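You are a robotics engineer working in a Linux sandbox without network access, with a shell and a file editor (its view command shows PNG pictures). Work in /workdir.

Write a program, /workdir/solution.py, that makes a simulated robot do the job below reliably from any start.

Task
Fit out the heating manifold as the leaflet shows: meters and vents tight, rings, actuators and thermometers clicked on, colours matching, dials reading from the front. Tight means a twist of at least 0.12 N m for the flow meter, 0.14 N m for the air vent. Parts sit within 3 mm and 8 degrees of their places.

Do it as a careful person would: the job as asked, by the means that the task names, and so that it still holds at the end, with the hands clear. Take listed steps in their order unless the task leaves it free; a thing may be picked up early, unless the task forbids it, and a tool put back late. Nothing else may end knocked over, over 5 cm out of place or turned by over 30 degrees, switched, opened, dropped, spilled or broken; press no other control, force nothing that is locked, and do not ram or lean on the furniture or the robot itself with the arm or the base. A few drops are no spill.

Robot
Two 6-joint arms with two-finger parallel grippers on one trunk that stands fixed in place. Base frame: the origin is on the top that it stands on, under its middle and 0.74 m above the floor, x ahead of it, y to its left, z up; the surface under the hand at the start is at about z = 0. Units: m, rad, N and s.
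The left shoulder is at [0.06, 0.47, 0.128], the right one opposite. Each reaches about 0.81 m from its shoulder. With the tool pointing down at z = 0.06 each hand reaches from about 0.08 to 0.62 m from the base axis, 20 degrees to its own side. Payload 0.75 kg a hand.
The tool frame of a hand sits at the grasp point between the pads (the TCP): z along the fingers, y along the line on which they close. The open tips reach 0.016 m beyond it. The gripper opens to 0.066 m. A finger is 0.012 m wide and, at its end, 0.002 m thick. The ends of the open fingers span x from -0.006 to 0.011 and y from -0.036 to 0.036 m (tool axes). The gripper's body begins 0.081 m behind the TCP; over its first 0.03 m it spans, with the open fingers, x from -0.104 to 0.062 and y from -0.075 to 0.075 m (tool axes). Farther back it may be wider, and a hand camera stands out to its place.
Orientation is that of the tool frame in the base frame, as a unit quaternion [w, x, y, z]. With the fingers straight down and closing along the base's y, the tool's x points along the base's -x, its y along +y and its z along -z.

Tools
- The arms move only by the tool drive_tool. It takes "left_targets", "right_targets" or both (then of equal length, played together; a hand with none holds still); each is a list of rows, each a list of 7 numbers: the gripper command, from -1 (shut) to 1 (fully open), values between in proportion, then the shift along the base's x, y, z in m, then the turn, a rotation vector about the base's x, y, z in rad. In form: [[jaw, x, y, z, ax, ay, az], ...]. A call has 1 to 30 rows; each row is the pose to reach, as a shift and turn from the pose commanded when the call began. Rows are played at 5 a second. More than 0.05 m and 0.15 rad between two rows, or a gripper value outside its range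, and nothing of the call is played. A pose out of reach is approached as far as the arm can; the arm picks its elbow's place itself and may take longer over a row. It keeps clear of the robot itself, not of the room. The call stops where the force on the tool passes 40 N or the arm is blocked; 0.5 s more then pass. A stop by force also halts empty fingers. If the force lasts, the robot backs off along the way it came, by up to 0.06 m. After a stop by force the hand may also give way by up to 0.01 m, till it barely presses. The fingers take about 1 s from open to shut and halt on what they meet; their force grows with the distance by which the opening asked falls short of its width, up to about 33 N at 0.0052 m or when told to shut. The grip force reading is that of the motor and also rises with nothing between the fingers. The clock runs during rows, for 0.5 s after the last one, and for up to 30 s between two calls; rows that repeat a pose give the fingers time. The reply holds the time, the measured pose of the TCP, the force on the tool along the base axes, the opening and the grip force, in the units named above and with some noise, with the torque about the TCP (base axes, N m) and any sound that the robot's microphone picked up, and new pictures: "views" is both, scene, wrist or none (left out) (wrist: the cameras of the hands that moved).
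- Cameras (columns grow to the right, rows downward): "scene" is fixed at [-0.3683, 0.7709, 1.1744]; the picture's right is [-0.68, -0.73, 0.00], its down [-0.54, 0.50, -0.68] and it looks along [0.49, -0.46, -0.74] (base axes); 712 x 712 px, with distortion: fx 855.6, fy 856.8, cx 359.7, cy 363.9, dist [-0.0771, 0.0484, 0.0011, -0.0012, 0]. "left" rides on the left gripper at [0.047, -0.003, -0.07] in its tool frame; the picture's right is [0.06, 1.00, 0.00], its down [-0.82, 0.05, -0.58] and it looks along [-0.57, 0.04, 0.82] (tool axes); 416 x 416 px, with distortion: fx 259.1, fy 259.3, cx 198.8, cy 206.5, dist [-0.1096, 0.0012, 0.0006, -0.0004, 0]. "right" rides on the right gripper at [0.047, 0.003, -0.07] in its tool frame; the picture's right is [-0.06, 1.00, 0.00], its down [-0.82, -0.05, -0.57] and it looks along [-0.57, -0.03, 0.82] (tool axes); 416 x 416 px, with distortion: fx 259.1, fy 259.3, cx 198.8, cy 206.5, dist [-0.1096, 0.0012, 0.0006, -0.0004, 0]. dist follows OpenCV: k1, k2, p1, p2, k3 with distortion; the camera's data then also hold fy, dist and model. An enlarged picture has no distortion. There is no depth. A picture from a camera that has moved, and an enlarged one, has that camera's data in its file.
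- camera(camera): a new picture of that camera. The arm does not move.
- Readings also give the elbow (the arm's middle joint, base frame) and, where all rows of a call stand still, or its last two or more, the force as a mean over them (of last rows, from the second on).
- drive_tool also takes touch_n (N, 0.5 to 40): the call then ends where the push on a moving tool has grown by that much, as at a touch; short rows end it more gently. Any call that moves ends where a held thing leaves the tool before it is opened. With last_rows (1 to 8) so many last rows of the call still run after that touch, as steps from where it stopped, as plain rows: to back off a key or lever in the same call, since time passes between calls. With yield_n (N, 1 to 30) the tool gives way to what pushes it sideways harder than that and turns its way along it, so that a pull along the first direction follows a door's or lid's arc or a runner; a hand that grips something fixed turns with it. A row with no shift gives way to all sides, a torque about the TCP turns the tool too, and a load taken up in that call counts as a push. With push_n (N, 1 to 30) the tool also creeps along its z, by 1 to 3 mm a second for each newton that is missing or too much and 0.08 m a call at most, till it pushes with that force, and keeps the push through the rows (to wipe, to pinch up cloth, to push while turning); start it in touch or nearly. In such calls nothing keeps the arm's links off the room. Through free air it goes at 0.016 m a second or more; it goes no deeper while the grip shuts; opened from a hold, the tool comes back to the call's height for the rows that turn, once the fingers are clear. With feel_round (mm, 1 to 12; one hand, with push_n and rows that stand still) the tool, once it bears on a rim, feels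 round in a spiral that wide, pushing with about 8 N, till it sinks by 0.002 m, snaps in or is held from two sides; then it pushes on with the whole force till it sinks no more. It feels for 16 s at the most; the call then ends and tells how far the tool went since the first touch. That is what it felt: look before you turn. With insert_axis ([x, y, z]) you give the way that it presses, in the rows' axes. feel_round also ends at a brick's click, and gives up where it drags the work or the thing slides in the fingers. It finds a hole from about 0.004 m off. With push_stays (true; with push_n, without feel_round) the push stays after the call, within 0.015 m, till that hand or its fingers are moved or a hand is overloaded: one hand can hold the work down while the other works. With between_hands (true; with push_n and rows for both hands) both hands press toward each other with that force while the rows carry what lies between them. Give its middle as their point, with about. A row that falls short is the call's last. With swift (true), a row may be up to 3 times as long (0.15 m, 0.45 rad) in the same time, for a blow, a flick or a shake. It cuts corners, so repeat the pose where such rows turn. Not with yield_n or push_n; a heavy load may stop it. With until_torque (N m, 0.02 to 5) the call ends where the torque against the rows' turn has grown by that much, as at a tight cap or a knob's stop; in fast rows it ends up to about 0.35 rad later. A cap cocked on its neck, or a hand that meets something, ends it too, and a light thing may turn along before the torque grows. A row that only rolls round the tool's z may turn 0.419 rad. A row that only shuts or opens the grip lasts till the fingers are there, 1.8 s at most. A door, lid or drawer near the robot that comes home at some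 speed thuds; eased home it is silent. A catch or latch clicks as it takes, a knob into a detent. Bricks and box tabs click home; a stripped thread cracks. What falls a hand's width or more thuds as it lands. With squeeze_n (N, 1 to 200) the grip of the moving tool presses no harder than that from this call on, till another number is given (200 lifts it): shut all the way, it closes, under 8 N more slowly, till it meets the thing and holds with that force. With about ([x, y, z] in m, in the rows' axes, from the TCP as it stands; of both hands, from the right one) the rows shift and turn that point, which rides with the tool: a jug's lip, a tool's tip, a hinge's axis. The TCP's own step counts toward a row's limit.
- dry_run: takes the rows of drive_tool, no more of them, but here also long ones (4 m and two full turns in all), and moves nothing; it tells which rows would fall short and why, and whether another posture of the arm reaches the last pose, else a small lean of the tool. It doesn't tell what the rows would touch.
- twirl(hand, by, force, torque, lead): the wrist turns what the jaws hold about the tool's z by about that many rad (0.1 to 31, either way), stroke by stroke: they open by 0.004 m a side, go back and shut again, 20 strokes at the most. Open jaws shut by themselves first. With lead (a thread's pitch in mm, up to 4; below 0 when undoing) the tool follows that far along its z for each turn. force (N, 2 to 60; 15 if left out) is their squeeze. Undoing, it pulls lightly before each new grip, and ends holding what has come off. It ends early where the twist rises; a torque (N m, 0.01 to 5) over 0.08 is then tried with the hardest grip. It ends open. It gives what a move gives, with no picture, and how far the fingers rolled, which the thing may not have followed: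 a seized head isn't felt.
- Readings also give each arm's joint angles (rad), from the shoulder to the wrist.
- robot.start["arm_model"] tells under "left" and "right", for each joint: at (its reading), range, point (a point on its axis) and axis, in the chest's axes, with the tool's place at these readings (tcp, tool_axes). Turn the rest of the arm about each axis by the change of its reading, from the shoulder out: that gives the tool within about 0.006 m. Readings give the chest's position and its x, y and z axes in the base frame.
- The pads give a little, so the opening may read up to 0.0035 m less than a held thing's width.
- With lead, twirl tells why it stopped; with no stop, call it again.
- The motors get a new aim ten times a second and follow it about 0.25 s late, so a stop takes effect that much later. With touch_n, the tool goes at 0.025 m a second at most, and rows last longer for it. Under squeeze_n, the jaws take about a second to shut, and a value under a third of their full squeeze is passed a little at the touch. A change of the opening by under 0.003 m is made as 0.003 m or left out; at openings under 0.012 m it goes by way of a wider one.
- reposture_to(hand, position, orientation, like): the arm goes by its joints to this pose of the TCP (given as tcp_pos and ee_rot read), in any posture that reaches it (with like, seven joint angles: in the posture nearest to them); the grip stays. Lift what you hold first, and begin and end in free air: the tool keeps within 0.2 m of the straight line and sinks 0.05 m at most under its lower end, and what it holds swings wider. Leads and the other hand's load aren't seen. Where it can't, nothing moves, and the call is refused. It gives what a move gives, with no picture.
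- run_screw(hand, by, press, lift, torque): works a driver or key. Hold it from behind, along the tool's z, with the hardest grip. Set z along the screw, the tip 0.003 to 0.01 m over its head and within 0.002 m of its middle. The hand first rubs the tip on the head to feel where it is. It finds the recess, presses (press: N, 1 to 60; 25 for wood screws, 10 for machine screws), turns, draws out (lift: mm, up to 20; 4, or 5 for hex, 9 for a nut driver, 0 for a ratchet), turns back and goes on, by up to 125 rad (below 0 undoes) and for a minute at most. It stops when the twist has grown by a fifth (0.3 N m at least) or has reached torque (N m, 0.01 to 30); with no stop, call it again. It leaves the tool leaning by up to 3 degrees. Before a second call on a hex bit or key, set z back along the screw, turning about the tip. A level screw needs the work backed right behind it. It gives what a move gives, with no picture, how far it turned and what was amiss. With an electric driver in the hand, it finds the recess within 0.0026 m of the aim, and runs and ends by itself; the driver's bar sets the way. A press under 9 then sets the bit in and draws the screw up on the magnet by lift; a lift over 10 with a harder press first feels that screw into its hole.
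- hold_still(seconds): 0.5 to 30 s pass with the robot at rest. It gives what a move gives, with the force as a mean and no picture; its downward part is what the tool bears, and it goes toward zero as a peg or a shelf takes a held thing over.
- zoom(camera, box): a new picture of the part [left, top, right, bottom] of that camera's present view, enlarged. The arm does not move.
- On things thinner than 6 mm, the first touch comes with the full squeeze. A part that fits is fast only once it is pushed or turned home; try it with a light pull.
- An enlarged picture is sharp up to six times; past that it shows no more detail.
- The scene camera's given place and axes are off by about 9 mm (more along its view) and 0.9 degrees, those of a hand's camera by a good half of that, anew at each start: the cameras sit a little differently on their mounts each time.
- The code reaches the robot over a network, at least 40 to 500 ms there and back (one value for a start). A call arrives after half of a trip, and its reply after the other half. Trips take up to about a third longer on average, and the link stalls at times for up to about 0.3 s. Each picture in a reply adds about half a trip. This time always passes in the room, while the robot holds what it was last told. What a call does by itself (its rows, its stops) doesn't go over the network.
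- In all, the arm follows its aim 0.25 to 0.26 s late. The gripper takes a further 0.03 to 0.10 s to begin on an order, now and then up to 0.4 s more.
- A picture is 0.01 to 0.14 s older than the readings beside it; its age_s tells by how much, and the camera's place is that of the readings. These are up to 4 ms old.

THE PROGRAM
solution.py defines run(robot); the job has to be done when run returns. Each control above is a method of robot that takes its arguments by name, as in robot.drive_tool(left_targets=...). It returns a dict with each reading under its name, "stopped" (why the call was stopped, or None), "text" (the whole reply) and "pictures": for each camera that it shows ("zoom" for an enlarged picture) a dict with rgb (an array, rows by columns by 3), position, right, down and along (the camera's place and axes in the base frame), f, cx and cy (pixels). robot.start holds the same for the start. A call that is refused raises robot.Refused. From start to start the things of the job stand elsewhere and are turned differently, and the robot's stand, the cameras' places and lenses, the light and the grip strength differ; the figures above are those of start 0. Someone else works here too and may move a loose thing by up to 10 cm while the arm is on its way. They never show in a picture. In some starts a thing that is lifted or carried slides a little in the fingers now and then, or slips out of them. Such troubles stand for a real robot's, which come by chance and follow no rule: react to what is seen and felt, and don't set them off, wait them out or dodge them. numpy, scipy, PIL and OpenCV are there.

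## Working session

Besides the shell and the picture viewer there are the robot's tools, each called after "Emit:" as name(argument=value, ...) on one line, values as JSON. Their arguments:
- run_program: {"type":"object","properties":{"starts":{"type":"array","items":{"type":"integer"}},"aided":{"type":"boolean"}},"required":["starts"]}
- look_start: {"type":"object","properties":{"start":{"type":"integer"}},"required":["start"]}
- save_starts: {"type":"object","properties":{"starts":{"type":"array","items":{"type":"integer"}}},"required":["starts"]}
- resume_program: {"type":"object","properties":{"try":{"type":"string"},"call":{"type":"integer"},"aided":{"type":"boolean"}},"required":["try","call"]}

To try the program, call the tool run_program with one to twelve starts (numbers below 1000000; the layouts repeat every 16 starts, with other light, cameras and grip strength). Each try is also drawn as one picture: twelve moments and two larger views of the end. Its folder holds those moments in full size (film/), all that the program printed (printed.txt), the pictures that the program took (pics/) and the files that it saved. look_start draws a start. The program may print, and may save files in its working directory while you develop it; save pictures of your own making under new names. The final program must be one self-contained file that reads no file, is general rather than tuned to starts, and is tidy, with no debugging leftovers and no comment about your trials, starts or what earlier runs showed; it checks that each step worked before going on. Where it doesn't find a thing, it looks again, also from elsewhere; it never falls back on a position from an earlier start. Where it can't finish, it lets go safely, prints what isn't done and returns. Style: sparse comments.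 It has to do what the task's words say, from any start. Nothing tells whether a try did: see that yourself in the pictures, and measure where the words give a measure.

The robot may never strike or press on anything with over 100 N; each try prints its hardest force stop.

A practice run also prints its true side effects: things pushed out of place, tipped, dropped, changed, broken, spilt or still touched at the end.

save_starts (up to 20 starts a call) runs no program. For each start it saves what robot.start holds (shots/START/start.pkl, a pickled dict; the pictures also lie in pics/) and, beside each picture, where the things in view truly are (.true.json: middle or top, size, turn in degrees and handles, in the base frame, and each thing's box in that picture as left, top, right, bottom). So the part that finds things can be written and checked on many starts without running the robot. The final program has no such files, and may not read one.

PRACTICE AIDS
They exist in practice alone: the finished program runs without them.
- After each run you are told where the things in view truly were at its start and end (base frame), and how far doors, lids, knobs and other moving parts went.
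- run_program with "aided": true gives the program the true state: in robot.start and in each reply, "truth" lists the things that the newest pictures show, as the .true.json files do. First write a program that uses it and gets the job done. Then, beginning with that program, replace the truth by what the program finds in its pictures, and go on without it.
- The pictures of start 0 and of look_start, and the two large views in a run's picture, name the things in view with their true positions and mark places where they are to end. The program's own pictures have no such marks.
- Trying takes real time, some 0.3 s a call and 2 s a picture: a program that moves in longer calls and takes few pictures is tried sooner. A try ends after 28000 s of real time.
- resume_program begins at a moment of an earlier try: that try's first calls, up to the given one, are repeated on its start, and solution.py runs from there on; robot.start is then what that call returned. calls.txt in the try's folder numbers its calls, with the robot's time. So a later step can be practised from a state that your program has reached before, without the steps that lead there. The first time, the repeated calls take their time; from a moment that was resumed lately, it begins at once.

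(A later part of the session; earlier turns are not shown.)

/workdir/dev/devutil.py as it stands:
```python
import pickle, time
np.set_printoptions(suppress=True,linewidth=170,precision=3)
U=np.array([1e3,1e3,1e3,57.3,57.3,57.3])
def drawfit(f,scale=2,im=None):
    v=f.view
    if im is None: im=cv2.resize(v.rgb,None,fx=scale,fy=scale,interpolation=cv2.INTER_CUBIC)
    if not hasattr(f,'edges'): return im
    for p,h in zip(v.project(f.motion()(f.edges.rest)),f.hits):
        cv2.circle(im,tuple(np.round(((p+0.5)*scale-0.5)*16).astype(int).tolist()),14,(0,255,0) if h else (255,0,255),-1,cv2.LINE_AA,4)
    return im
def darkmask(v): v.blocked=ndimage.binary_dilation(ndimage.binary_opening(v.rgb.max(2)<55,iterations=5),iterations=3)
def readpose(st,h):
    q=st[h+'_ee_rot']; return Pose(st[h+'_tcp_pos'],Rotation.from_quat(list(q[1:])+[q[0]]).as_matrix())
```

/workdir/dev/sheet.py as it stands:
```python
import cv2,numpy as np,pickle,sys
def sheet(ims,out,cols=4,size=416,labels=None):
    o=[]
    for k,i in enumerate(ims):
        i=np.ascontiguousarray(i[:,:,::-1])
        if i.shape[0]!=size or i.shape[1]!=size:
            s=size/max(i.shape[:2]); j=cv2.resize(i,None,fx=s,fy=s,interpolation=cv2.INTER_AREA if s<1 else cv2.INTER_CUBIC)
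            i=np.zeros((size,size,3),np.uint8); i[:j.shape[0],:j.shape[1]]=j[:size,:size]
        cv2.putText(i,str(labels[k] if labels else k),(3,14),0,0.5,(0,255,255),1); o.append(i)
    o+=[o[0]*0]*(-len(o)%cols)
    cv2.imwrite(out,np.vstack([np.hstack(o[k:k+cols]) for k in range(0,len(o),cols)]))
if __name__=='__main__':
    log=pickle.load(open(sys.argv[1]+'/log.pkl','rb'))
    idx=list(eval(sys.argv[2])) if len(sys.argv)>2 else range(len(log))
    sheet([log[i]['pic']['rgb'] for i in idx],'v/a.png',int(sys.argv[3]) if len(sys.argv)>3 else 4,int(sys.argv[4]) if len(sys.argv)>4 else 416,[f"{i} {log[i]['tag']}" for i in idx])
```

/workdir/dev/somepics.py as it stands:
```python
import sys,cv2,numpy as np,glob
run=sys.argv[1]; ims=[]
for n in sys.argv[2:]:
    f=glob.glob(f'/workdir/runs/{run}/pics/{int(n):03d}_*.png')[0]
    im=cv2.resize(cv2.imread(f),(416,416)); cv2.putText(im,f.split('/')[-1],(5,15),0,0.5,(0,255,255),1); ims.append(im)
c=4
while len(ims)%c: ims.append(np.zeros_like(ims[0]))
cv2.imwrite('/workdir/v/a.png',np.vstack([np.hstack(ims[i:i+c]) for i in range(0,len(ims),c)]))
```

```bash
cd /workdir && ls runs/059_start8039/pics | grep png | wc -l; ls runs/059_start8039/pics | grep png | tr '\n' ' ' | cut -c1-3500; echo; cat runs/059_start8039/printed.txt; awk '$2>540 && $2<900' runs/059_start8039/calls.txt | grep -n camera | tr '\n' ';' | cut -c1-3000; cat dev/common.py; cat dev/harness.py; cat build.py
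```

```text
245
000_left.png 000_right.png 000_scene.png 007_scene.png 010_right.png 012_right.png 015_right.png 016_right.png 018_right.png 019_right.png 022_right.png 024_right.png 027_right.png 031_left.png 033_left.png 035_left.png 036_left.png 039_left.png 041_left.png 042_left.png 045_left.png 046_left.png 048_left.png 049_left.png 052_left.png 053_left.png 056_left.png 057_left.png 061_left.png 062_left.png 066_left.png 072_right.png 073_right.png 075_right.png 078_right.png 080_right.png 084_left.png 085_left.png 088_left.png 090_left.png 091_left.png 095_right.png 096_right.png 099_right.png 100_right.png 1044_right.png 1045_right.png 1049_left.png 104_left.png 1055_left.png 1056_left.png 105_left.png 108_left.png 1090_left.png 1091_left.png 1093_left.png 1099_left.png 1100_left.png 1112_left.png 1113_left.png 1117_right.png 1118_right.png 1124_right.png 1125_right.png 1138_right.png 1140_right.png 1146_right.png 1160_right.png 1162_right.png 1164_right.png 116_left.png 1171_right.png 117_left.png 1184_right.png 1187_right.png 1188_right.png 1195_right.png 1209_right.png 1210_right.png 1213_right.png 1221_right.png 1230_right.png 1231_right.png 1233_right.png 1239_right.png 1250_right.png 1251_right.png 1253_right.png 1259_right.png 125_left.png 1269_right.png 126_left.png 1270_right.png 1272_right.png 1273_right.png 1280_right.png 1292_right.png 1295_left.png 1296_left.png 1302_left.png 1303_left.png 1314_left.png 1315_left.png 1317_left.png 1318_left.png 131_right.png 1324_left.png 1325_left.png 132_right.png 1334_left.png 1335_left.png 143_right.png 144_right.png 153_right.png 154_right.png 156_right.png 157_right.png 181_right.png 182_right.png 205_right.png 206_right.png 227_right.png 228_right.png 248_right.png 252_left.png 253_left.png 260_left.png 261_left.png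 271_left.png 272_left.png 278_right.png 279_right.png 307_right.png 308_right.png 330_right.png 331_right.png 352_right.png 353_right.png 377_right.png 381_left.png 382_left.png 389_left.png 390_left.png 398_left.png 399_left.png 405_right.png 406_right.png 428_right.png 429_right.png 452_right.png 453_right.png 478_right.png 479_right.png 502_right.png 505_left.png 506_left.png 512_left.png 513_left.png 523_left.png 524_left.png 527_left.png 528_left.png 550_left.png 551_left.png 572_left.png 573_left.png 594_left.png 595_left.png 617_left.png 618_left.png 619_left.png 623_left.png 624_left.png 632_left.png 633_left.png 640_left.png 641_left.png 645_right.png 646_right.png 655_right.png 656_right.png 663_right.png 664_right.png 666_right.png 667_right.png 669_right.png 670_right.png 675_right.png 676_right.png 678_right.png 679_right.png 681_right.png 682_right.png 688_right.png 690_right.png 691_right.png 692_right.png 694_right.png 695_right.png 700_right.png 702_right.png 703_right.png 705_right.png 706_right.png 711_right.png 712_right.png 715_right.png 716_right.png 738_right.png 739_right.png 759_right.png 760_right.png 788_right.png 789_right.png 814_right.png 819_left.png 820_left.png 827_left.png 828_left.png 835_left.png 836_left.png 840_right.png 841_right.png 851_right.png 852_right.png 862_right.png 863_right.png 866_right.png 867_right.png 888_right.png 889_right.png 910_right.png 911_right.png 935_right.png 936_right.png 956_right.png 957_right.png 960_right.png 961_right.png 968_right.png 969_right.png 982_right.png 985_right.png 986_right.png 994_right.png 

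Trying again after: the air vent on the supply bar is not in its place
Trying again after: the air vent on the supply bar is not in its place
Trying again after: the air vent on the supply bar is not in its place
Trying again after: the air vent on the supply bar is not in its place
3:363 545.9 s camera;4:364 546.1 s camera;25:385 569.9 s camera;26:386 570.1 s camera;49:409 594.3 s camera;50:410 594.5 s camera;74:434 620.3 s camera;75:435 620.5 s camera;97:457 643.1 s camera;100:460 653.0 s camera;101:461 653.3 s camera;107:467 664.6 s camera;108:468 664.8 s camera;117:477 675.9 s camera;118:478 676.1 s camera;121:481 684.5 s camera;122:482 684.8 s camera;143:503 708.0 s camera;144:504 708.2 s camera;165:525 730.6 s camera;166:526 730.9 s camera;186:546 752.4 s camera;187:547 752.6 s camera;209:569 775.0 s camera;210:570 775.2 s camera;211:571 775.5 s camera;214:574 781.1 s camera;215:575 781.4 s camera;223:583 794.6 s camera;224:584 794.9 s camera;231:591 803.3 s camera;232:592 803.5 s camera;236:596 816.7 s camera;237:597 816.9 s camera;245:605 827.9 s camera;246:606 828.2 s camera;253:613 836.7 s camera;254:614 836.9 s camera;256:616 842.3 s camera;257:617 842.5 s camera;259:619 844.7 s camera;260:620 844.9 s camera;265:625 854.0 s camera;266:626 854.2 s camera;268:628 859.8 s camera;269:629 860.0 s camera;271:631 862.3 s camera;272:632 862.5 s camera;277:637 871.6 s camera;279:639 877.2 s camera;280:640 877.4 s camera;281:641 877.7 s camera;283:643 880.0 s camera;284:644 880.2 s camera;289:649 889.3 s camera;291:651 895.0 s camera;292:652 895.3 s camera;294:654 897.5 s camera;295:655 897.7 s camera;
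import sys,pickle,json,glob,time; sys.path.insert(0,'/workdir/dev')
for _f in sorted(glob.glob('/workdir/src/[a-y]_*.py')): exec(compile(open(_f).read(),_f,'exec'))
from sheet import sheet
exec(open('/workdir/dev/devutil.py').read())
def loadpic(base):
    p=json.load(open(base+'.json')); p['rgb']=cv2.imread(base+'.png')[:,:,::-1].copy(); return p
exec(open('/workdir/dev/harness.py').read())
def loadcalls(run):
    st,calls=pickle.load(open(f'/workdir/runs/{run}/calls.pkl','rb')); return unpack(st),calls
import os, sys, io, traceback, functools
class Rec:
    """Records every call; keeps pictures as png."""
    def __init__(s,robot,n0=0):
        s._r=robot; s.start=robot.start; s.Refused=robot.Refused; s.n=n0; s.calls=[]; s.t=robot.start.get('t',0); s.truth=robot.start.get('truth'); s.npic=0
    def __getattr__(s,name):
        if name.startswith('_'): raise AttributeError(name)
        def call(**kw):
            s.n+=1
            try: r=getattr(s._r,name)(**kw)
            except s.Refused as e:
                s.calls.append((s.n,name,kw,('refused',str(e)))); log('REFUSED',name,e); raise
            s.t=r.get('t',s.t)
            if r.get('truth'): s.truth=r['truth']
            s.calls.append((s.n,name,kw,{k:v for k,v in r.items() if k not in('pictures','arm_model')})); s.last=r
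            for p in (r.get('pictures') or {}).values(): p['call']=s.n; s.npic+=1
            if r.get('stopped'): log('STOPPED:',r['stopped'])
            if r.get('heard'): log('HEARD',r['heard'])
            return r
        return call
REC=None; SUMMARY=[]; T0=time.time(); LOGF=None
def log(*a):
    line=(f'[{REC.n} {REC.t:.0f}s] ' if REC else '')+' '.join(str(x) for x in a)
    if LOGF: LOGF.write(line+'\n'); LOGF.flush()
    else: print(line)
def pack(r):
    r=dict(r)
    if r.get('pictures'):
        r['pictures']={k:{**p,'rgb':cv2.imencode('.png',np.asarray(p['rgb']),[cv2.IMWRITE_PNG_COMPRESSION,1])[1]} for k,p in r['pictures'].items()}
    return r
def unpack(r):
    r=dict(r)
    if r.get('pictures'): r['pictures']={k:{**p,'rgb':cv2.imdecode(p['rgb'],1)} for k,p in r['pictures'].items()}
    return r
def _consts():
    c={'kind:'+k.name:k for k in KINDS}
    c.update({n:globals()[n] for n in ('TRAY','EASEL','TRUNK','ARM_BASE')}); c.update({f'finger{s}':f for s,f in FINGERS.items()}); return c
class _P(pickle.Pickler):
    def __init__(s,h): super().__init__(h); s.ids={id(v):k for k,v in _consts().items()}
    def persistent_id(s,o):
        if isinstance(o,Rec) or type(o).__name__=='Replay': return 'robot'
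        if isinstance(o,type) and globals().get(o.__name__) is o: return 'class:'+o.__name__
        return s.ids.get(id(o))
def dump(o,f):
    with open(f,'wb') as h: _P(h).dump(o)
def load(f,robot=None):
    c=_consts()
    class _U(pickle.Unpickler):
        def persistent_load(s,i): return robot if i=='robot' else c[i] if i in c else globals()[i[6:]]
    return _U(open(f,'rb')).load()
def _vget(s):
    d={k:v for k,v in s.__dict__.items() if k not in('image','tones','smooth','rgb','blocked')}
    d['png']=cv2.imencode('.png',s.rgb,[cv2.IMWRITE_PNG_COMPRESSION,3])[1]; return d
def _vset(s,d):
    s.__dict__.update(d)
    if 'png' in d:
        s.rgb=cv2.imdecode(s.__dict__.pop('png'),1); s.image=s.rgb.astype(np.float32); s.blocked=np.zeros(s.rgb.shape[:2],bool)
        s.smooth=cv2.GaussianBlur(s.image,(0,0),0.7); s.casts=d.get('casts') or [np.zeros(3)]
View.__getstate__=_vget; View.__setstate__=_vset
_vinit=View.__init__
def _v2(s,p): _vinit(s,p); s.call=p.get('call',0)
View.__init__=_v2
def P6(d): return np.round(d*U,1)
def mm(p): return np.round(np.asarray(p)*1000,1)
def wrapm(cls,name,before=None,after=None):
    f=getattr(cls,name) if isinstance(cls,type) else cls[name]
    @functools.wraps(f)
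    def g(*a,**k):
        if before: before(*a,**k)
        t=time.process_time(); r=f(*a,**k); CPU[name]=CPU.get(name,0)+time.process_time()-t
        if after: after(r,*a,**k)
        return r
    setattr(cls,name,g) if isinstance(cls,type) else cls.__setitem__(name,g)
CPU={}
def tdesc(t): return f'{t.kind.name}@{mm(t.pose.p)} tilt {np.degrees(np.arccos(np.clip(t.pose.axis[2],-1,1))):.0f}'
def hdesc(a,p): return f'{a.name[0].upper()} {mm(p.p)} yaw {np.degrees(p.yaw-np.pi)%360:.0f} tilt {np.degrees(np.arccos(np.clip(-p.axis[2],-1,1))):.0f} q {a.joints_for(p)[0].round(2)}'
def tru(thing,arm=None):
    T=REC.truth; T=T.get('things') if isinstance(T,dict) else T
    arm=arm or JOB[0].active
    if not T or arm is None: return ''
    key=thing.kind.name.split()[-1]; c=[(arm.base()(t['centre'])-thing.middle,t) for t in T if key in t['name'] and 'centre' in t]
    if not c: return ''
    d,t=min(c,key=lambda x:norm(x[0]))
    return f"TRUE{mm(d)} tilt {t.get('tilt')} z {t['centre'][2]}" if norm(d)<0.3 else ''
JOB=[None]; COUNT=[]
def instrument():
    os.makedirs('v',exist_ok=True)
    def ck(job,site,*a):
        dump(job,f'ck_{REC.n}.pkl'); log('=====',site.name,f'real {time.time()-T0:.0f}')
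    wrapm(Job,'fit',ck,lambda r,job,site: (log('done' if site.done else 'NOT DONE',site.name),site.done or SUMMARY.append('NOT DONE '+site.name)))
    def step(job,f,*a):
        if f.__name__ in('fetch','deliver','fasten'): dump(job,f'ck_{REC.n}.pkl'); log('--',f.__name__)
    wrapm(Job,'attempt',step)
    wrapm(Job,'recover',lambda job,arm: (log('MISHAP','w',mm(arm.width),hdesc(arm,arm.pose)),COUNT.append(1)))
    LAST=[None]; mi=Mishap.__init__
    def m2(s,*a): mi(s,*a); LAST[0]=a
    Mishap.__init__=m2
    wrapm(Job,'choose',None,lambda r,*a: log('choose',tdesc(r[3]),hdesc(r[1],r[2]),'cost %.1f'%r[0]) if r[0]<np.inf else log('nothing to choose'))
    wrapm(Plan,'shove',None,lambda r,p,*a: log('SHOVE',tdesc(p.thing),*((hdesc(r[1],r[2]),mm(r[3]),'cost %.1f'%r[0]) if r[0]<np.inf else ['impossible'])))
    wrapm(Job,'search',lambda job,kinds,*a: log('search',[(k.name,job.world.missing(k)) for k in kinds if job.world.missing(k)]),
          lambda r,job,kinds,*a: log('searched, missing',[(k.name,job.world.missing(k)) for k in kinds if job.world.missing(k)]))
    S={}
    def s0(w,view,hand):
        S['t']=list(w.things); dump((w,view,hand),f'v/{view.call}.pkl')
    def s1(r,w,view,hand):
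        for t in S['t']:
            if t not in w.things: log('   gone',tdesc(t),'view',view.call)
        for t in w.things:
            if t not in S['t']: log('   found',tdesc(t),'view',view.call,f'range {t.range:.2f}')
    wrapm(World,'lose',lambda w,t: log('   lose',tdesc(t)))
    wrapm(World,'survey',s0,s1); wrapm(World,'guesses'); wrapm(globals(),'route'); wrapm(globals(),'lookout'); wrapm(Arm,'way')
    wrapm(World,'find_furniture',None,lambda r,w,v,d: (log('furniture',round(w.easel_proof),[(mm(p.p)[:2],round(p.yaw,2)) for _,p in w.furniture()]),dump(v,'v/scene.pkl')))
    wrapm(World,'read_dial',None,lambda r,*a: log('   dial',r if r is None else round(np.degrees(r),1)))
    wrapm(World,'check_site',lambda w,view,site,hand: dump((w,view,hand,w.sites.index(site)),f'v/{view.call}s.pkl'),lambda r,w,v,site,hand: log('   site',r,site.thing and mm(site.thing.pose.p[2]),FITS[-1],tru(site.thing)))
    def sg0(a,view,*x,**k): S['cam']=a.camera_model(view.q)[0]
    def sg1(r,a,view,*x,**k):
        if not r or len(a.sightings)<9 or norm(view.pose.p-S['cam'].p)>0.001: log('   sight',r,FITS[-1],'cam change',P6(view.pose.minus(S['cam'])),'local',mm(a.local))
    wrapm(Arm,'sight',sg0,sg1)
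    FITS=[]
    wrapm(Fit,'refine',None,lambda r,f,*a,**k: FITS.append(f'{f.count}/{f.share:.2f}') or FITS.__delitem__(slice(0,-5)))
    def h0(job,a,view): S['hold']=a.hold; dump((job.world,view,a),f'v/{view.call}h.pkl')
    wrapm(Job,'check_hold',h0,lambda r,job,a,view: log('   hold',FITS[-2:],'change',P6(a.hold.minus(S['hold'])),'slant',round(np.degrees(slant(a.hold)),1),'w',mm(a.width),tru(a.held,a)))
    def st0(a,*x,**k): S['n']=REC.n
    wrapm(Arm,'settle',st0,lambda r,a,goal,tol,*x: log('   settle',mm(r),'of',mm(tol),'in',REC.n-S['n']))
    def b1(r,a,goal,force=0,**k):
        log('   bear',force,'miss',mm(a.pose.p-goal.p),'F',a.force,('origin z %.1f'%((a.pose*a.hold).p[2]*1000)) if a.held else '')
    wrapm(Arm,'bear',None,b1)
    TW=[]
    wrapm(Arm,'roll',None,lambda r,a,by: TW.append(('%d' if by>.2 else '(%d)')%round(r*100)) if by>0 else None)
    def g1(r,a,o):
        if o==0: log('   shut',mm(a.width))
        elif TW: log('   twists',*TW,'z',mm(a.pose.p[2])); TW.clear()
    wrapm(Arm,'grip',None,g1)
    def pm(r,a,tool,op):
        if REC.calls and REC.calls[-1][1]=='dry_run' and S.get('dry')!=REC.n: S['dry']=REC.n; log('   permits',r,'cramp',mm(a.cramp(tool)),hdesc(a,tool),str(REC.calls[-1][3].get('text'))[:110])
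    wrapm(Arm,'permits',None,pm)
    wrapm(Job,'set_down',lambda job,a,goal: log('   set down',mm(goal.p),hdesc(a,goal*a.hold.inv())))
    wrapm(Job,'insert',lambda job,a,site,goal: log('   insert',mm(goal.p),hdesc(a,goal*a.hold.inv())))
def devrun(robot,main,ck=None):
    global REC,LOGF
    REC=Rec(robot,int(ck.split('_')[-1][:-4]) if ck else 0); LOGF=open('log.txt','w'); instrument()
    globals()['print']=lambda *a,**k: log('PRINT',*a) if not k else __import__('builtins').print(*a,**k)
    try:
        JOB[0]=load(ck,REC) if ck else Job(REC); main(JOB[0])
    except Exception: traceback.print_exc(file=sys.stdout); traceback.print_exc(file=LOGF)
    finally:
        pickle.dump((pack(robot.start),REC.calls),open('calls.pkl','wb'))
        log('cpu',{k:round(v) for k,v in CPU.items()})
        print(f'calls {REC.n} pics {REC.npic} sim {REC.t:.0f}s real {time.time()-T0:.0f}s cpu {time.process_time():.0f}s mishaps {len(COUNT)}',*SUMMARY,file=sys.stdout)
#!/usr/bin/env python
"""build.py [exp/foo.py] : dev build;  build.py --final : plain concatenation"""
import sys,glob
src=''.join(open(f).read() for f in sorted(glob.glob('/workdir/src/[a-z]_*.py')))
if '--final' not in sys.argv:
    src+='\n\n'+open('/workdir/dev/sheet.py').read().split("if __name__")[0]+open('/workdir/dev/devutil.py').read()+'\n'+open('/workdir/dev/harness.py').read()
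    for f in sys.argv[1:]: src+='\n\n'+open(f).read()
compile(src,'solution.py','exec')
open('/workdir/solution.py','w').write(src); print(len(src.splitlines()),'lines')
```

```bash
cd /workdir && python dev/somepics.py 059_start8039 656 664 667 670 676 679 682 688 691 692 695 700 703 706 712 716
```

```text
(no output)
```

View /workdir/v/a.png

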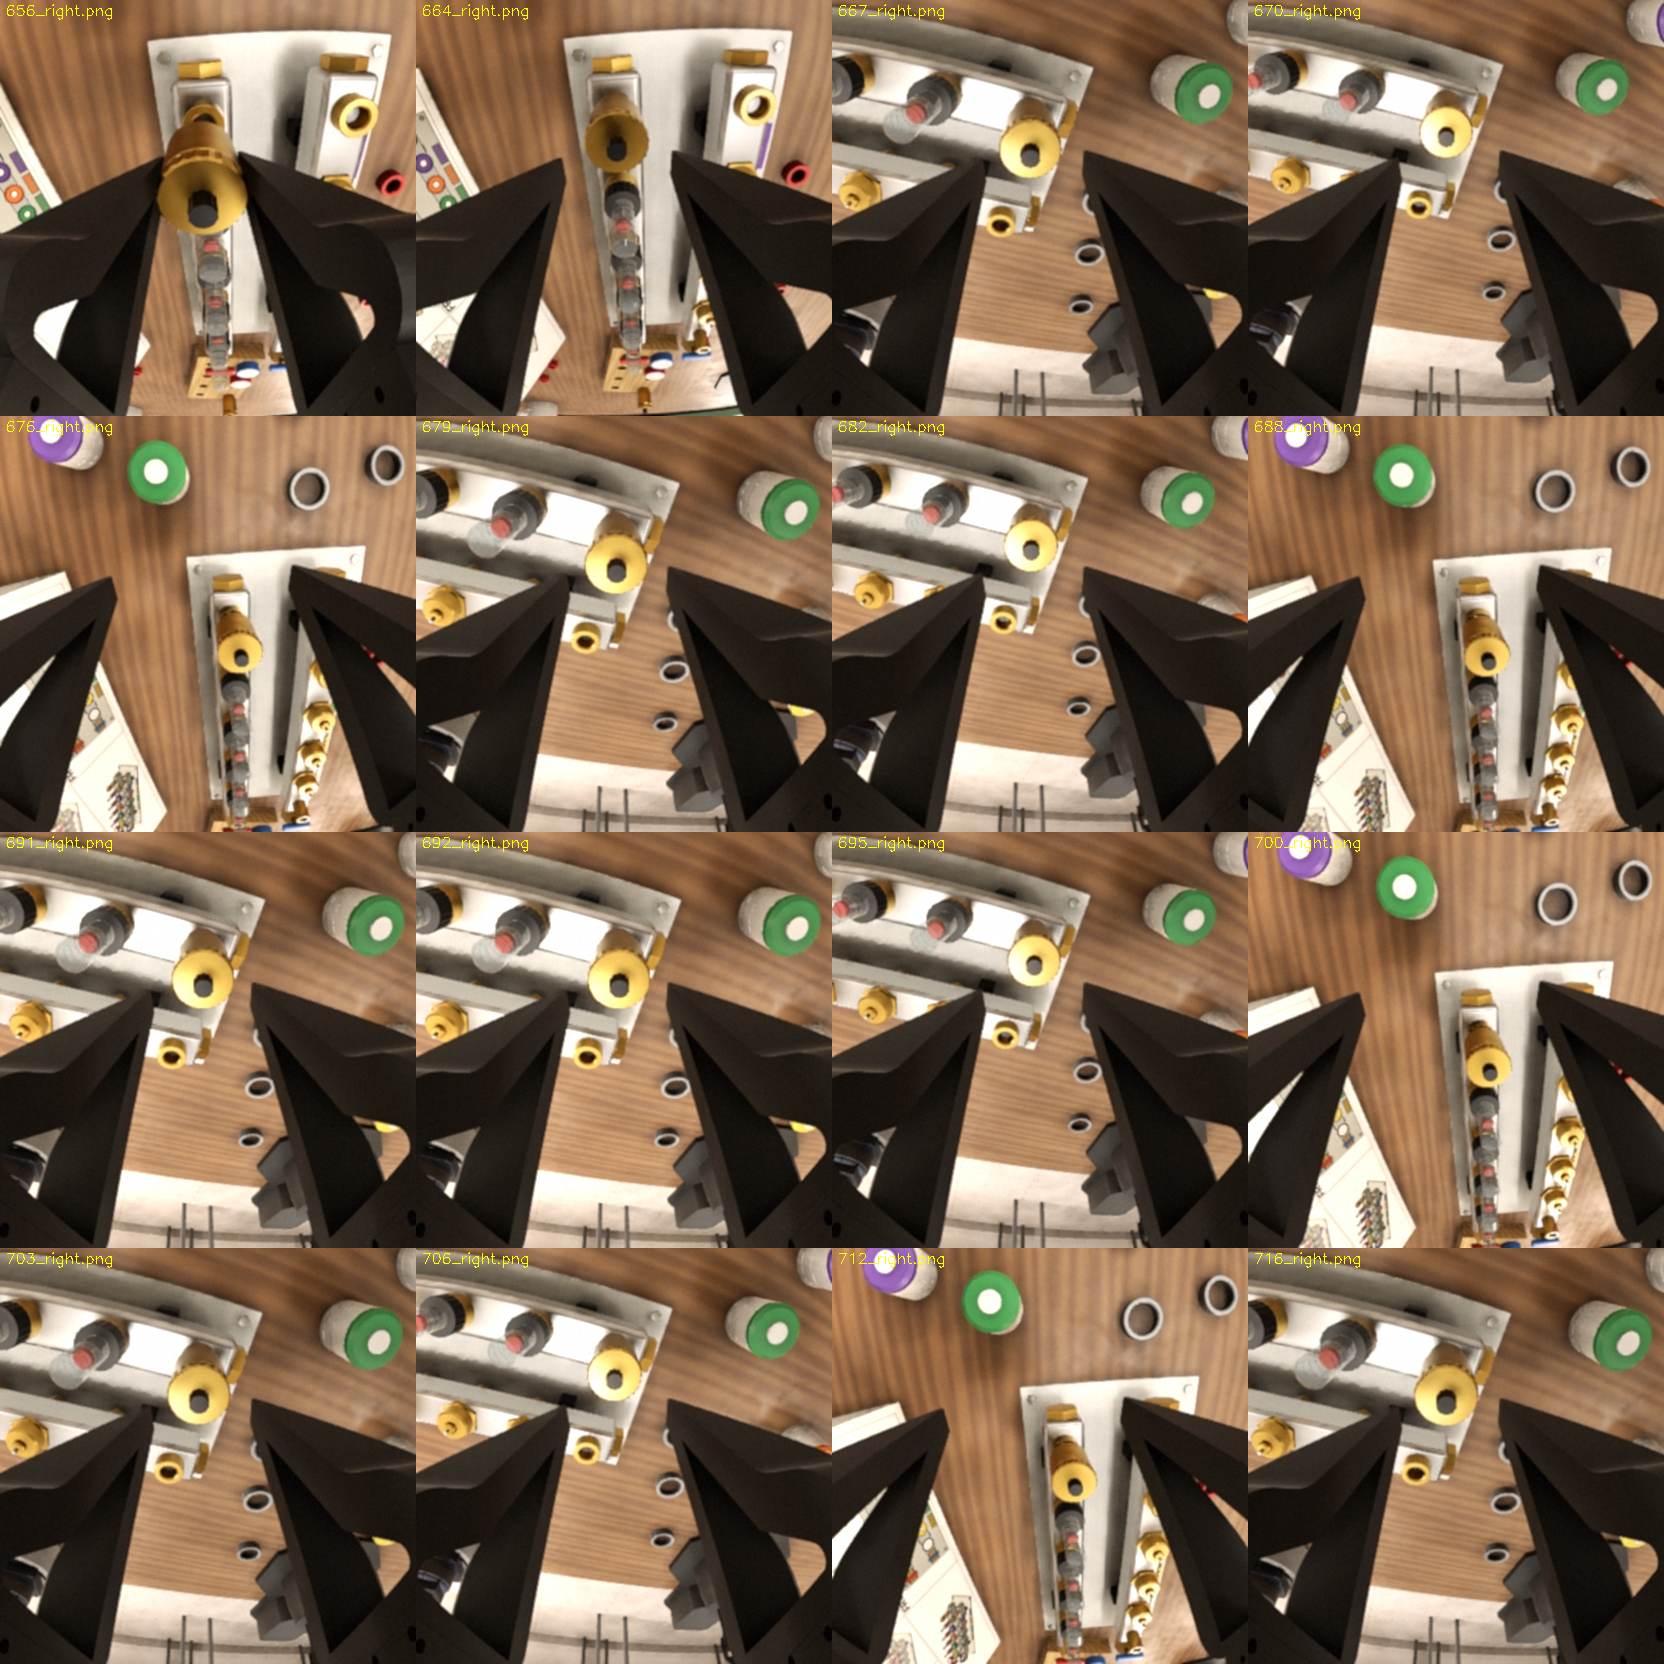

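```bash
cd /workdir && ls -t exp | head -8; for f in $(ls -t exp | head -3); do echo "## $f"; cat exp/$f; done; cat src/b_fit.py
```

```text
collar2.py
collar1.py
first.py
graze.py
corner.py
drop.py
foot.py
p2.py
## collar2.py
def main(job):
    w=job.world; S=w.sites
    def too_high(s): s.thing.pose.p[2]=0.0868
    log('A: reads too high once'); too_high(S[6]); job.fit(S[6])
    log('B: lost on its site'); w.lose(S[6].thing); job.fit(S[6])
    log('C: lost, and not found by the search'); w.lose(S[6].thing)
    search=Job.search; Job.search=lambda *a: None; guesses=World.guesses
    World.guesses=lambda self,*a: guesses(self,*a) if job.active.held else []
    job.fit(S[6]); Job.search=search; World.guesses=guesses
    job.fit(S[7])
    log('D: reads too high twice'); inspect=Job.inspect; N=[0]
    def insp(self,arm,site):
        inspect(self,arm,site); N[0]+=1
        if N[0]<3: too_high(site)
    Job.inspect=insp; job.fit(S[8]); Job.inspect=inspect
    job.fit(S[9])
    for s in S[10:15]: job.fit(s)
    log('E: actuator lost on its site'); w.lose(S[14].thing); job.fit(S[14])
    job.finish()
def run(robot): devrun(robot,main,'/workdir/runs/056_start6000/ck_789.pkl')
## collar1.py
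def main(job):
    job.prepare()
    for site in job.world.sites[:6]:
        job.fit(site)
    old=Job.insert; N=[0]
    def insert(self,*a):
        N[0]+=1
        if N[0]>2: raise SystemExit
        return old(self,*a)
    Job.insert=insert
    try: job.fit(job.world.sites[6])
    except SystemExit: pass
def run(robot): devrun(robot,main)
## first.py
def main(job):
    job.prepare()
    job.fit(job.world.sites[0])
def run(robot): devrun(robot,main)


# ---------------------------------------------------------------- fitting solids to pictures

# Each stuff's colour in shade and in light, and the scatter of its log red/green and green/blue.
COLOURS = {
    "wood": ((66, 42, 26), (150, 112, 84), 0.045, 0.06),
    "tray": ((57, 35, 14), (179, 137, 88), 0.04, 0.07),
    "plate": ((90, 84, 75), (215, 207, 198), 0.035, 0.05),
    "steel": ((75, 65, 54), (205, 199, 194), 0.04, 0.06),
    "brass": ((67, 41, 11), (222, 193, 118), 0.05, 0.14),
    "bronze": ((45, 23, 2), (175, 134, 56), 0.06, 0.17),
    "black": ((8, 5, 2), (54, 48, 41), 0.09, 0.12),
    "grey": ((42, 36, 31), (145, 136, 128), 0.04, 0.05),
    "white": ((88, 74, 60), (220, 212, 205), 0.04, 0.05),
    "dial": ((167, 157, 149), (245, 236, 234), 0.05, 0.05),
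    "glass": ((56, 43, 38), (148, 118, 104), 0.15, 0.07),
    "red": ((62, 8, 4), (190, 65, 57), 0.22, 0.12),
    "wine": ((22, 0, 0), (75, 11, 9), 0.23, 0.06),
    "blue": ((21, 29, 49), (92, 125, 174), 0.17, 0.12),
    "yellow": ((110, 87, 22), (235, 210, 85), 0.05, 0.15),
    "green": ((28, 62, 26), (94, 140, 93), 0.13, 0.08),
    "orange": ((130, 62, 24), (220, 142, 85), 0.08, 0.13),
    "purple": ((58, 35, 72), (134, 100, 156), 0.07, 0.12),
}
STUFF = list(COLOURS)


def features(rgb):
    log = np.log(np.asarray(rgb, np.float32) + 10)
    return np.stack([log.mean(-1), log[..., 0] - log[..., 1], log[..., 1] - log[..., 2]], -1)


SHADE, LIGHT = (features([row[k] for row in COLOURS.values()]) for k in (0, 1))
MEAN, TREND = (LIGHT + SHADE) / 2, (LIGHT - SHADE) / 3
SCATTER = np.array([(0, *row[2:]) for row in COLOURS.values()], np.float32)
SPREAD = np.hypot(TREND, SCATTER)
UNKNOWN = 2.0


def colour_cast(view):
    """The log of the gains that would give the table's wood its usual colour in this picture."""
    wood, some = np.array([108, 76, 53]), view.smooth[::4, ::4].reshape(-1, 3)
    near = some[np.all(np.abs(features(some) - features(wood)) < (0.7, 0.11, 0.14), -1)]
    shift = np.median(np.log(wood / near), 0) if len(near) > 200 else np.zeros(3)
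    return shift - 0.4 * shift.mean()


class Patch:
    """The colours at some pixels, set against what the known bodies would show there."""

    def __init__(self, view, bodies, uv, area=1.0):
        u, v = np.clip(np.round(uv).astype(int), 0, view.size - 1).T
        self.eye, self.rays, self.seen, self.area = view.pose.p, view.rays(uv), view.free(uv, 0), area
        self.depth, self.stuff, self.owner = cast(bodies, self.eye, self.rays)
        off = features(view.smooth[v, u] * np.exp(np.median(view.casts, 0)))[:, None] - MEAN
        light = off[..., 0] / TREND[:, 0]
        oddness = light ** 2 + sum(((off[..., k] - light * TREND[:, k]) / SCATTER[:, k]) ** 2 for k in (1, 2))
        self.misfit = np.minimum(oddness / 2 + np.log(TREND[:, 0] * SCATTER[:, 1:].prod(1)), UNKNOWN)

    def gain(self, body):
        """How much better a body explains the colours: in all, for each pixel, and the share of it in sight."""
        depth, stuff, owner = cast([body], self.eye, self.rays)
        shown = np.flatnonzero((owner == 0) & (depth < self.depth) & self.seen)
        total = np.clip(self.misfit[shown, self.stuff[shown]] - self.misfit[shown, stuff[shown]], -3, 3).sum()
        return total * self.area, total / max(len(shown), 1), len(shown) / max(np.sum(owner == 0), 1)


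def patch_around(view, bodies, point, radius, steps=40):
    reach = np.linspace(-1, 1, steps) * 1.25 * radius * view.f[0] / max((point - view.pose.p) @ view.pose.axis, 0.03)
    grid = np.stack(np.meshgrid(reach, reach), -1).reshape(-1, 2)
    return Patch(view, bodies, view.project(point) + grid, (reach[1] - reach[0]) ** 2)


class Outline:
    """The points where the chosen bodies show a clean edge between two stuffs."""

    def __init__(self, view, bodies, chosen, step=3.0, gap=2.0, margin=3):
        eye = view.pose.p
        points, tangents, source = [], [], []
        for k in chosen:
            solids, pose = bodies[k]
            local = pose.inv()(eye)
            for solid in solids:
                spacing = step * norm(local - solid.middle) / view.f[0]
                for p, t in solid.curves(local, spacing):
                    points.append(pose(p))
                    tangents.append(t @ pose.R.T)
                    source.append(np.full(len(p), k))
        points, tangents, source = map(np.concatenate, (points, tangents, source))
        uv = view.project(points)
        along = view.project(points + 1e-5 * tangents) - uv
        length = np.linalg.norm(along, axis=1)
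        normal = np.c_[along[:, 1], -along[:, 0]] / np.maximum(length, 1e-12)[:, None]
        ahead = (points - eye) @ view.pose.axis > 0.5 * np.linalg.norm(points - eye, axis=1)
        keep = np.flatnonzero(ahead & (length > 1e-9) & (view.free(uv, margin) if margin > 0
                                                         else view.inside(uv, margin)))

        def both_sides(width):
            probes = np.r_[uv[keep] - width * normal[keep], uv[keep] + width * normal[keep]]
            return [a.reshape(2, -1) for a in cast(bodies, eye, view.rays(probes))]

        depth, stuff, _ = both_sides(0.08)
        miss = np.abs(depth.min(0) - np.linalg.norm(points[keep] - eye, axis=1))
        good = (stuff[0] != stuff[1]) & (miss < 0.002 + 0.01 * depth.min(0))
        keep, stuff = keep[good], stuff[:, good]
        change = MEAN[stuff[1]] - MEAN[stuff[0]]
        weight = change / (SPREAD[stuff[0]] ** 2 + SPREAD[stuff[1]] ** 2)
        contrast = np.sum(weight * change, 1)
        good = (both_sides(gap)[1] == stuff).all(0) & (contrast > 3)
        keep = keep[good]
        self.points, self.normal, self.source = points[keep], normal[keep], source[keep]
        self.stuff = stuff[:, good]
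        self.weight = weight[good] / contrast[good, None]

    def __len__(self):
        return len(self.points)

    def measure(self, view, uv, reach):
        """How far along its normal each edge lies in the picture, and how strong it is (1: as expected)."""
        s = np.arange(-int(2 * reach) - 5, int(2 * reach) + 6) / 2
        rgb = view.sample(uv[:, None] + s[None, :, None] * self.normal[:, None])
        level = ndimage.gaussian_filter1d(np.einsum("nsk,nk->ns", features(rgb), self.weight), 1.0, axis=1)
        rise = level[:, 8:-2] - level[:, 2:-8]
        best = (np.minimum(rise, 0.9) + 0.1 * rise - 0.2 * (s[5:-5] / reach) ** 2).argmax(1)
        row = np.arange(len(best))
        window = rgb[row[:, None], best[:, None] + np.arange(11)]
        before = window[:, :2].mean(1)
        change = window[:, -2:].mean(1) - before
        share = np.einsum("nsk,nk->ns", window - before[:, None], change)
        share = np.clip(share / np.maximum((change ** 2).sum(1), 1)[:, None], 0, 1)
        return s[best + 5] + (0.5 - share[:, 1:-1].mean(1)) * 4.5, rise[row, best]


class Fit:
    """Moves some bodies together, about a pivot, until their outline lies on the picture's edges.

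    freedom has one row (shift, turn) for each way in which they may move, one sigma long.
    """

    def __init__(self, view, bodies, chosen, pivot, freedom, step=3.0):
        self.view, self.bodies, self.chosen, self.step = view, bodies, list(chosen), step
        self.pivot, self.freedom = np.array(pivot, float), np.array(freedom, float)
        self.x = np.zeros(len(self.freedom))
        self.covariance = np.eye(len(self.x))
        self.count, self.share = 0, 0.0

    def motion(self, x=None):
        twist = (self.x if x is None else x) @ self.freedom
        R = rot(twist[3:])
        return Pose(self.pivot + twist[:3] - R @ self.pivot, R)

    def outline(self, step, **options):
        move = self.motion()
        bodies = [(solids, move * pose if k in self.chosen else pose)
                  for k, (solids, pose) in enumerate(self.bodies)]
        edges = Outline(self.view, bodies, self.chosen, step, **options)
        edges.rest = move.inv()(edges.points)
        return edges

    def flow(self, edges):
        uv = self.view.project(self.motion()(edges.rest))
        return uv, np.stack([(self.view.project(self.motion(self.x + 1e-4 * e)(edges.rest)) - uv) / 1e-4
                             for e in np.eye(len(self.x))], -1)

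    def search(self, widths=(7, 4), tries=2500):
        """Random search through the freedom, for a start that is many pixels off."""
        rng = np.random.default_rng(0)
        edges = self.outline(self.step * 1.5, margin=-15)
        if len(edges) < 8:
            return self
        some = rng.permutation(len(edges))[:260]
        uv, flow = (a[some] for a in self.flow(edges))
        normal, weight = edges.normal[some], edges.weight[some].astype(np.float32)
        metric = np.einsum("nik,nil->kl", flow, flow) / len(uv)
        trials = rng.normal(size=(tries, len(self.x))) * 1.3 - self.x
        trials[0] = 0
        size = self.view.size
        for width in widths:
            blurred = features(cv2.GaussianBlur(self.view.image, (0, 0), width / 2.5))
            jitter = np.linalg.cholesky(np.linalg.inv(metric * len(self.x) / width ** 2 + 4 * np.eye(len(self.x))))
            for _ in range(2):
                at = uv + np.einsum("nik,tk->tni", flow, trials)
                rise, seen = 0, True
                for side in (-1, 1):
                    ij = np.round(at + side * 0.55 * width * normal).astype(np.int32)
                    u, v = np.clip(ij[..., 0], 0, size[0] - 1), np.clip(ij[..., 1], 0, size[1] - 1)
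                    seen = seen & (u == ij[..., 0]) & (v == ij[..., 1]) & ~self.view.blocked[v, u]
                    rise = rise + side * np.einsum("tnk,nk->tn", blurred[v, u], weight)
                score = np.where(seen, np.clip(rise, -0.6, 0.6), 0.08).mean(1)
                score -= 0.004 * np.sum((trials + self.x) ** 2, 1)
                top = trials[np.argsort(-score)[:20]]
                children = np.repeat(top, max(tries // 80, 4), 0)
                trials = np.r_[top, children + rng.normal(size=children.shape) @ jitter.T * 0.8]
        self.x = self.x + top[0]
        return self

    def refine(self, reaches=(4, 2.5, 1.5)):
        edges = None
        for reach in reaches:
            if edges is None or drift > 0.7:
                edges, drift = self.outline(self.step), 0.0
            self.count, self.share = 0, 0.0
            if len(edges) < 8:
                return self
            uv, flow = self.flow(edges)
            offset, strength = edges.measure(self.view, uv, reach)
            slope = np.einsum("nik,ni->nk", flow, edges.normal)
            trust = np.clip((strength - 0.15) / 0.25, 0, 1)
            change = np.zeros(len(self.x))
            for k in range(8):
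                scale = max(reach * 0.7 ** k, 0.3 * reach, 0.55)
                weight = trust / (1 + ((offset - slope @ change) / scale) ** 2) ** 2 / 0.8 ** 2
                normal = slope.T @ (slope * weight[:, None]) + np.eye(len(self.x))
                change = np.linalg.solve(normal, slope.T @ (weight * offset) - self.x)
            self.x = self.x + change
            drift += np.abs(slope @ change).mean()
            self.edges, self.covariance = edges, np.linalg.inv(normal)
            self.hits = (strength > 0.22) & (np.abs(offset - slope @ change) < 0.9)
            self.count, self.share = int(self.hits.sum()), float(self.hits.mean())
        return self


def freedom(shift, turn=(0, 0, 0), frame=None):
    """Rows of a Fit's freedom from the sigmas along and about the axes of a frame."""
    frame = np.eye(3) if frame is None else frame
    sigmas = np.r_[np.broadcast_to(shift, 3), np.broadcast_to(turn, 3)]
    return (np.kron(np.eye(2), frame.T) * sigmas[:, None])[sigmas > 0]
```

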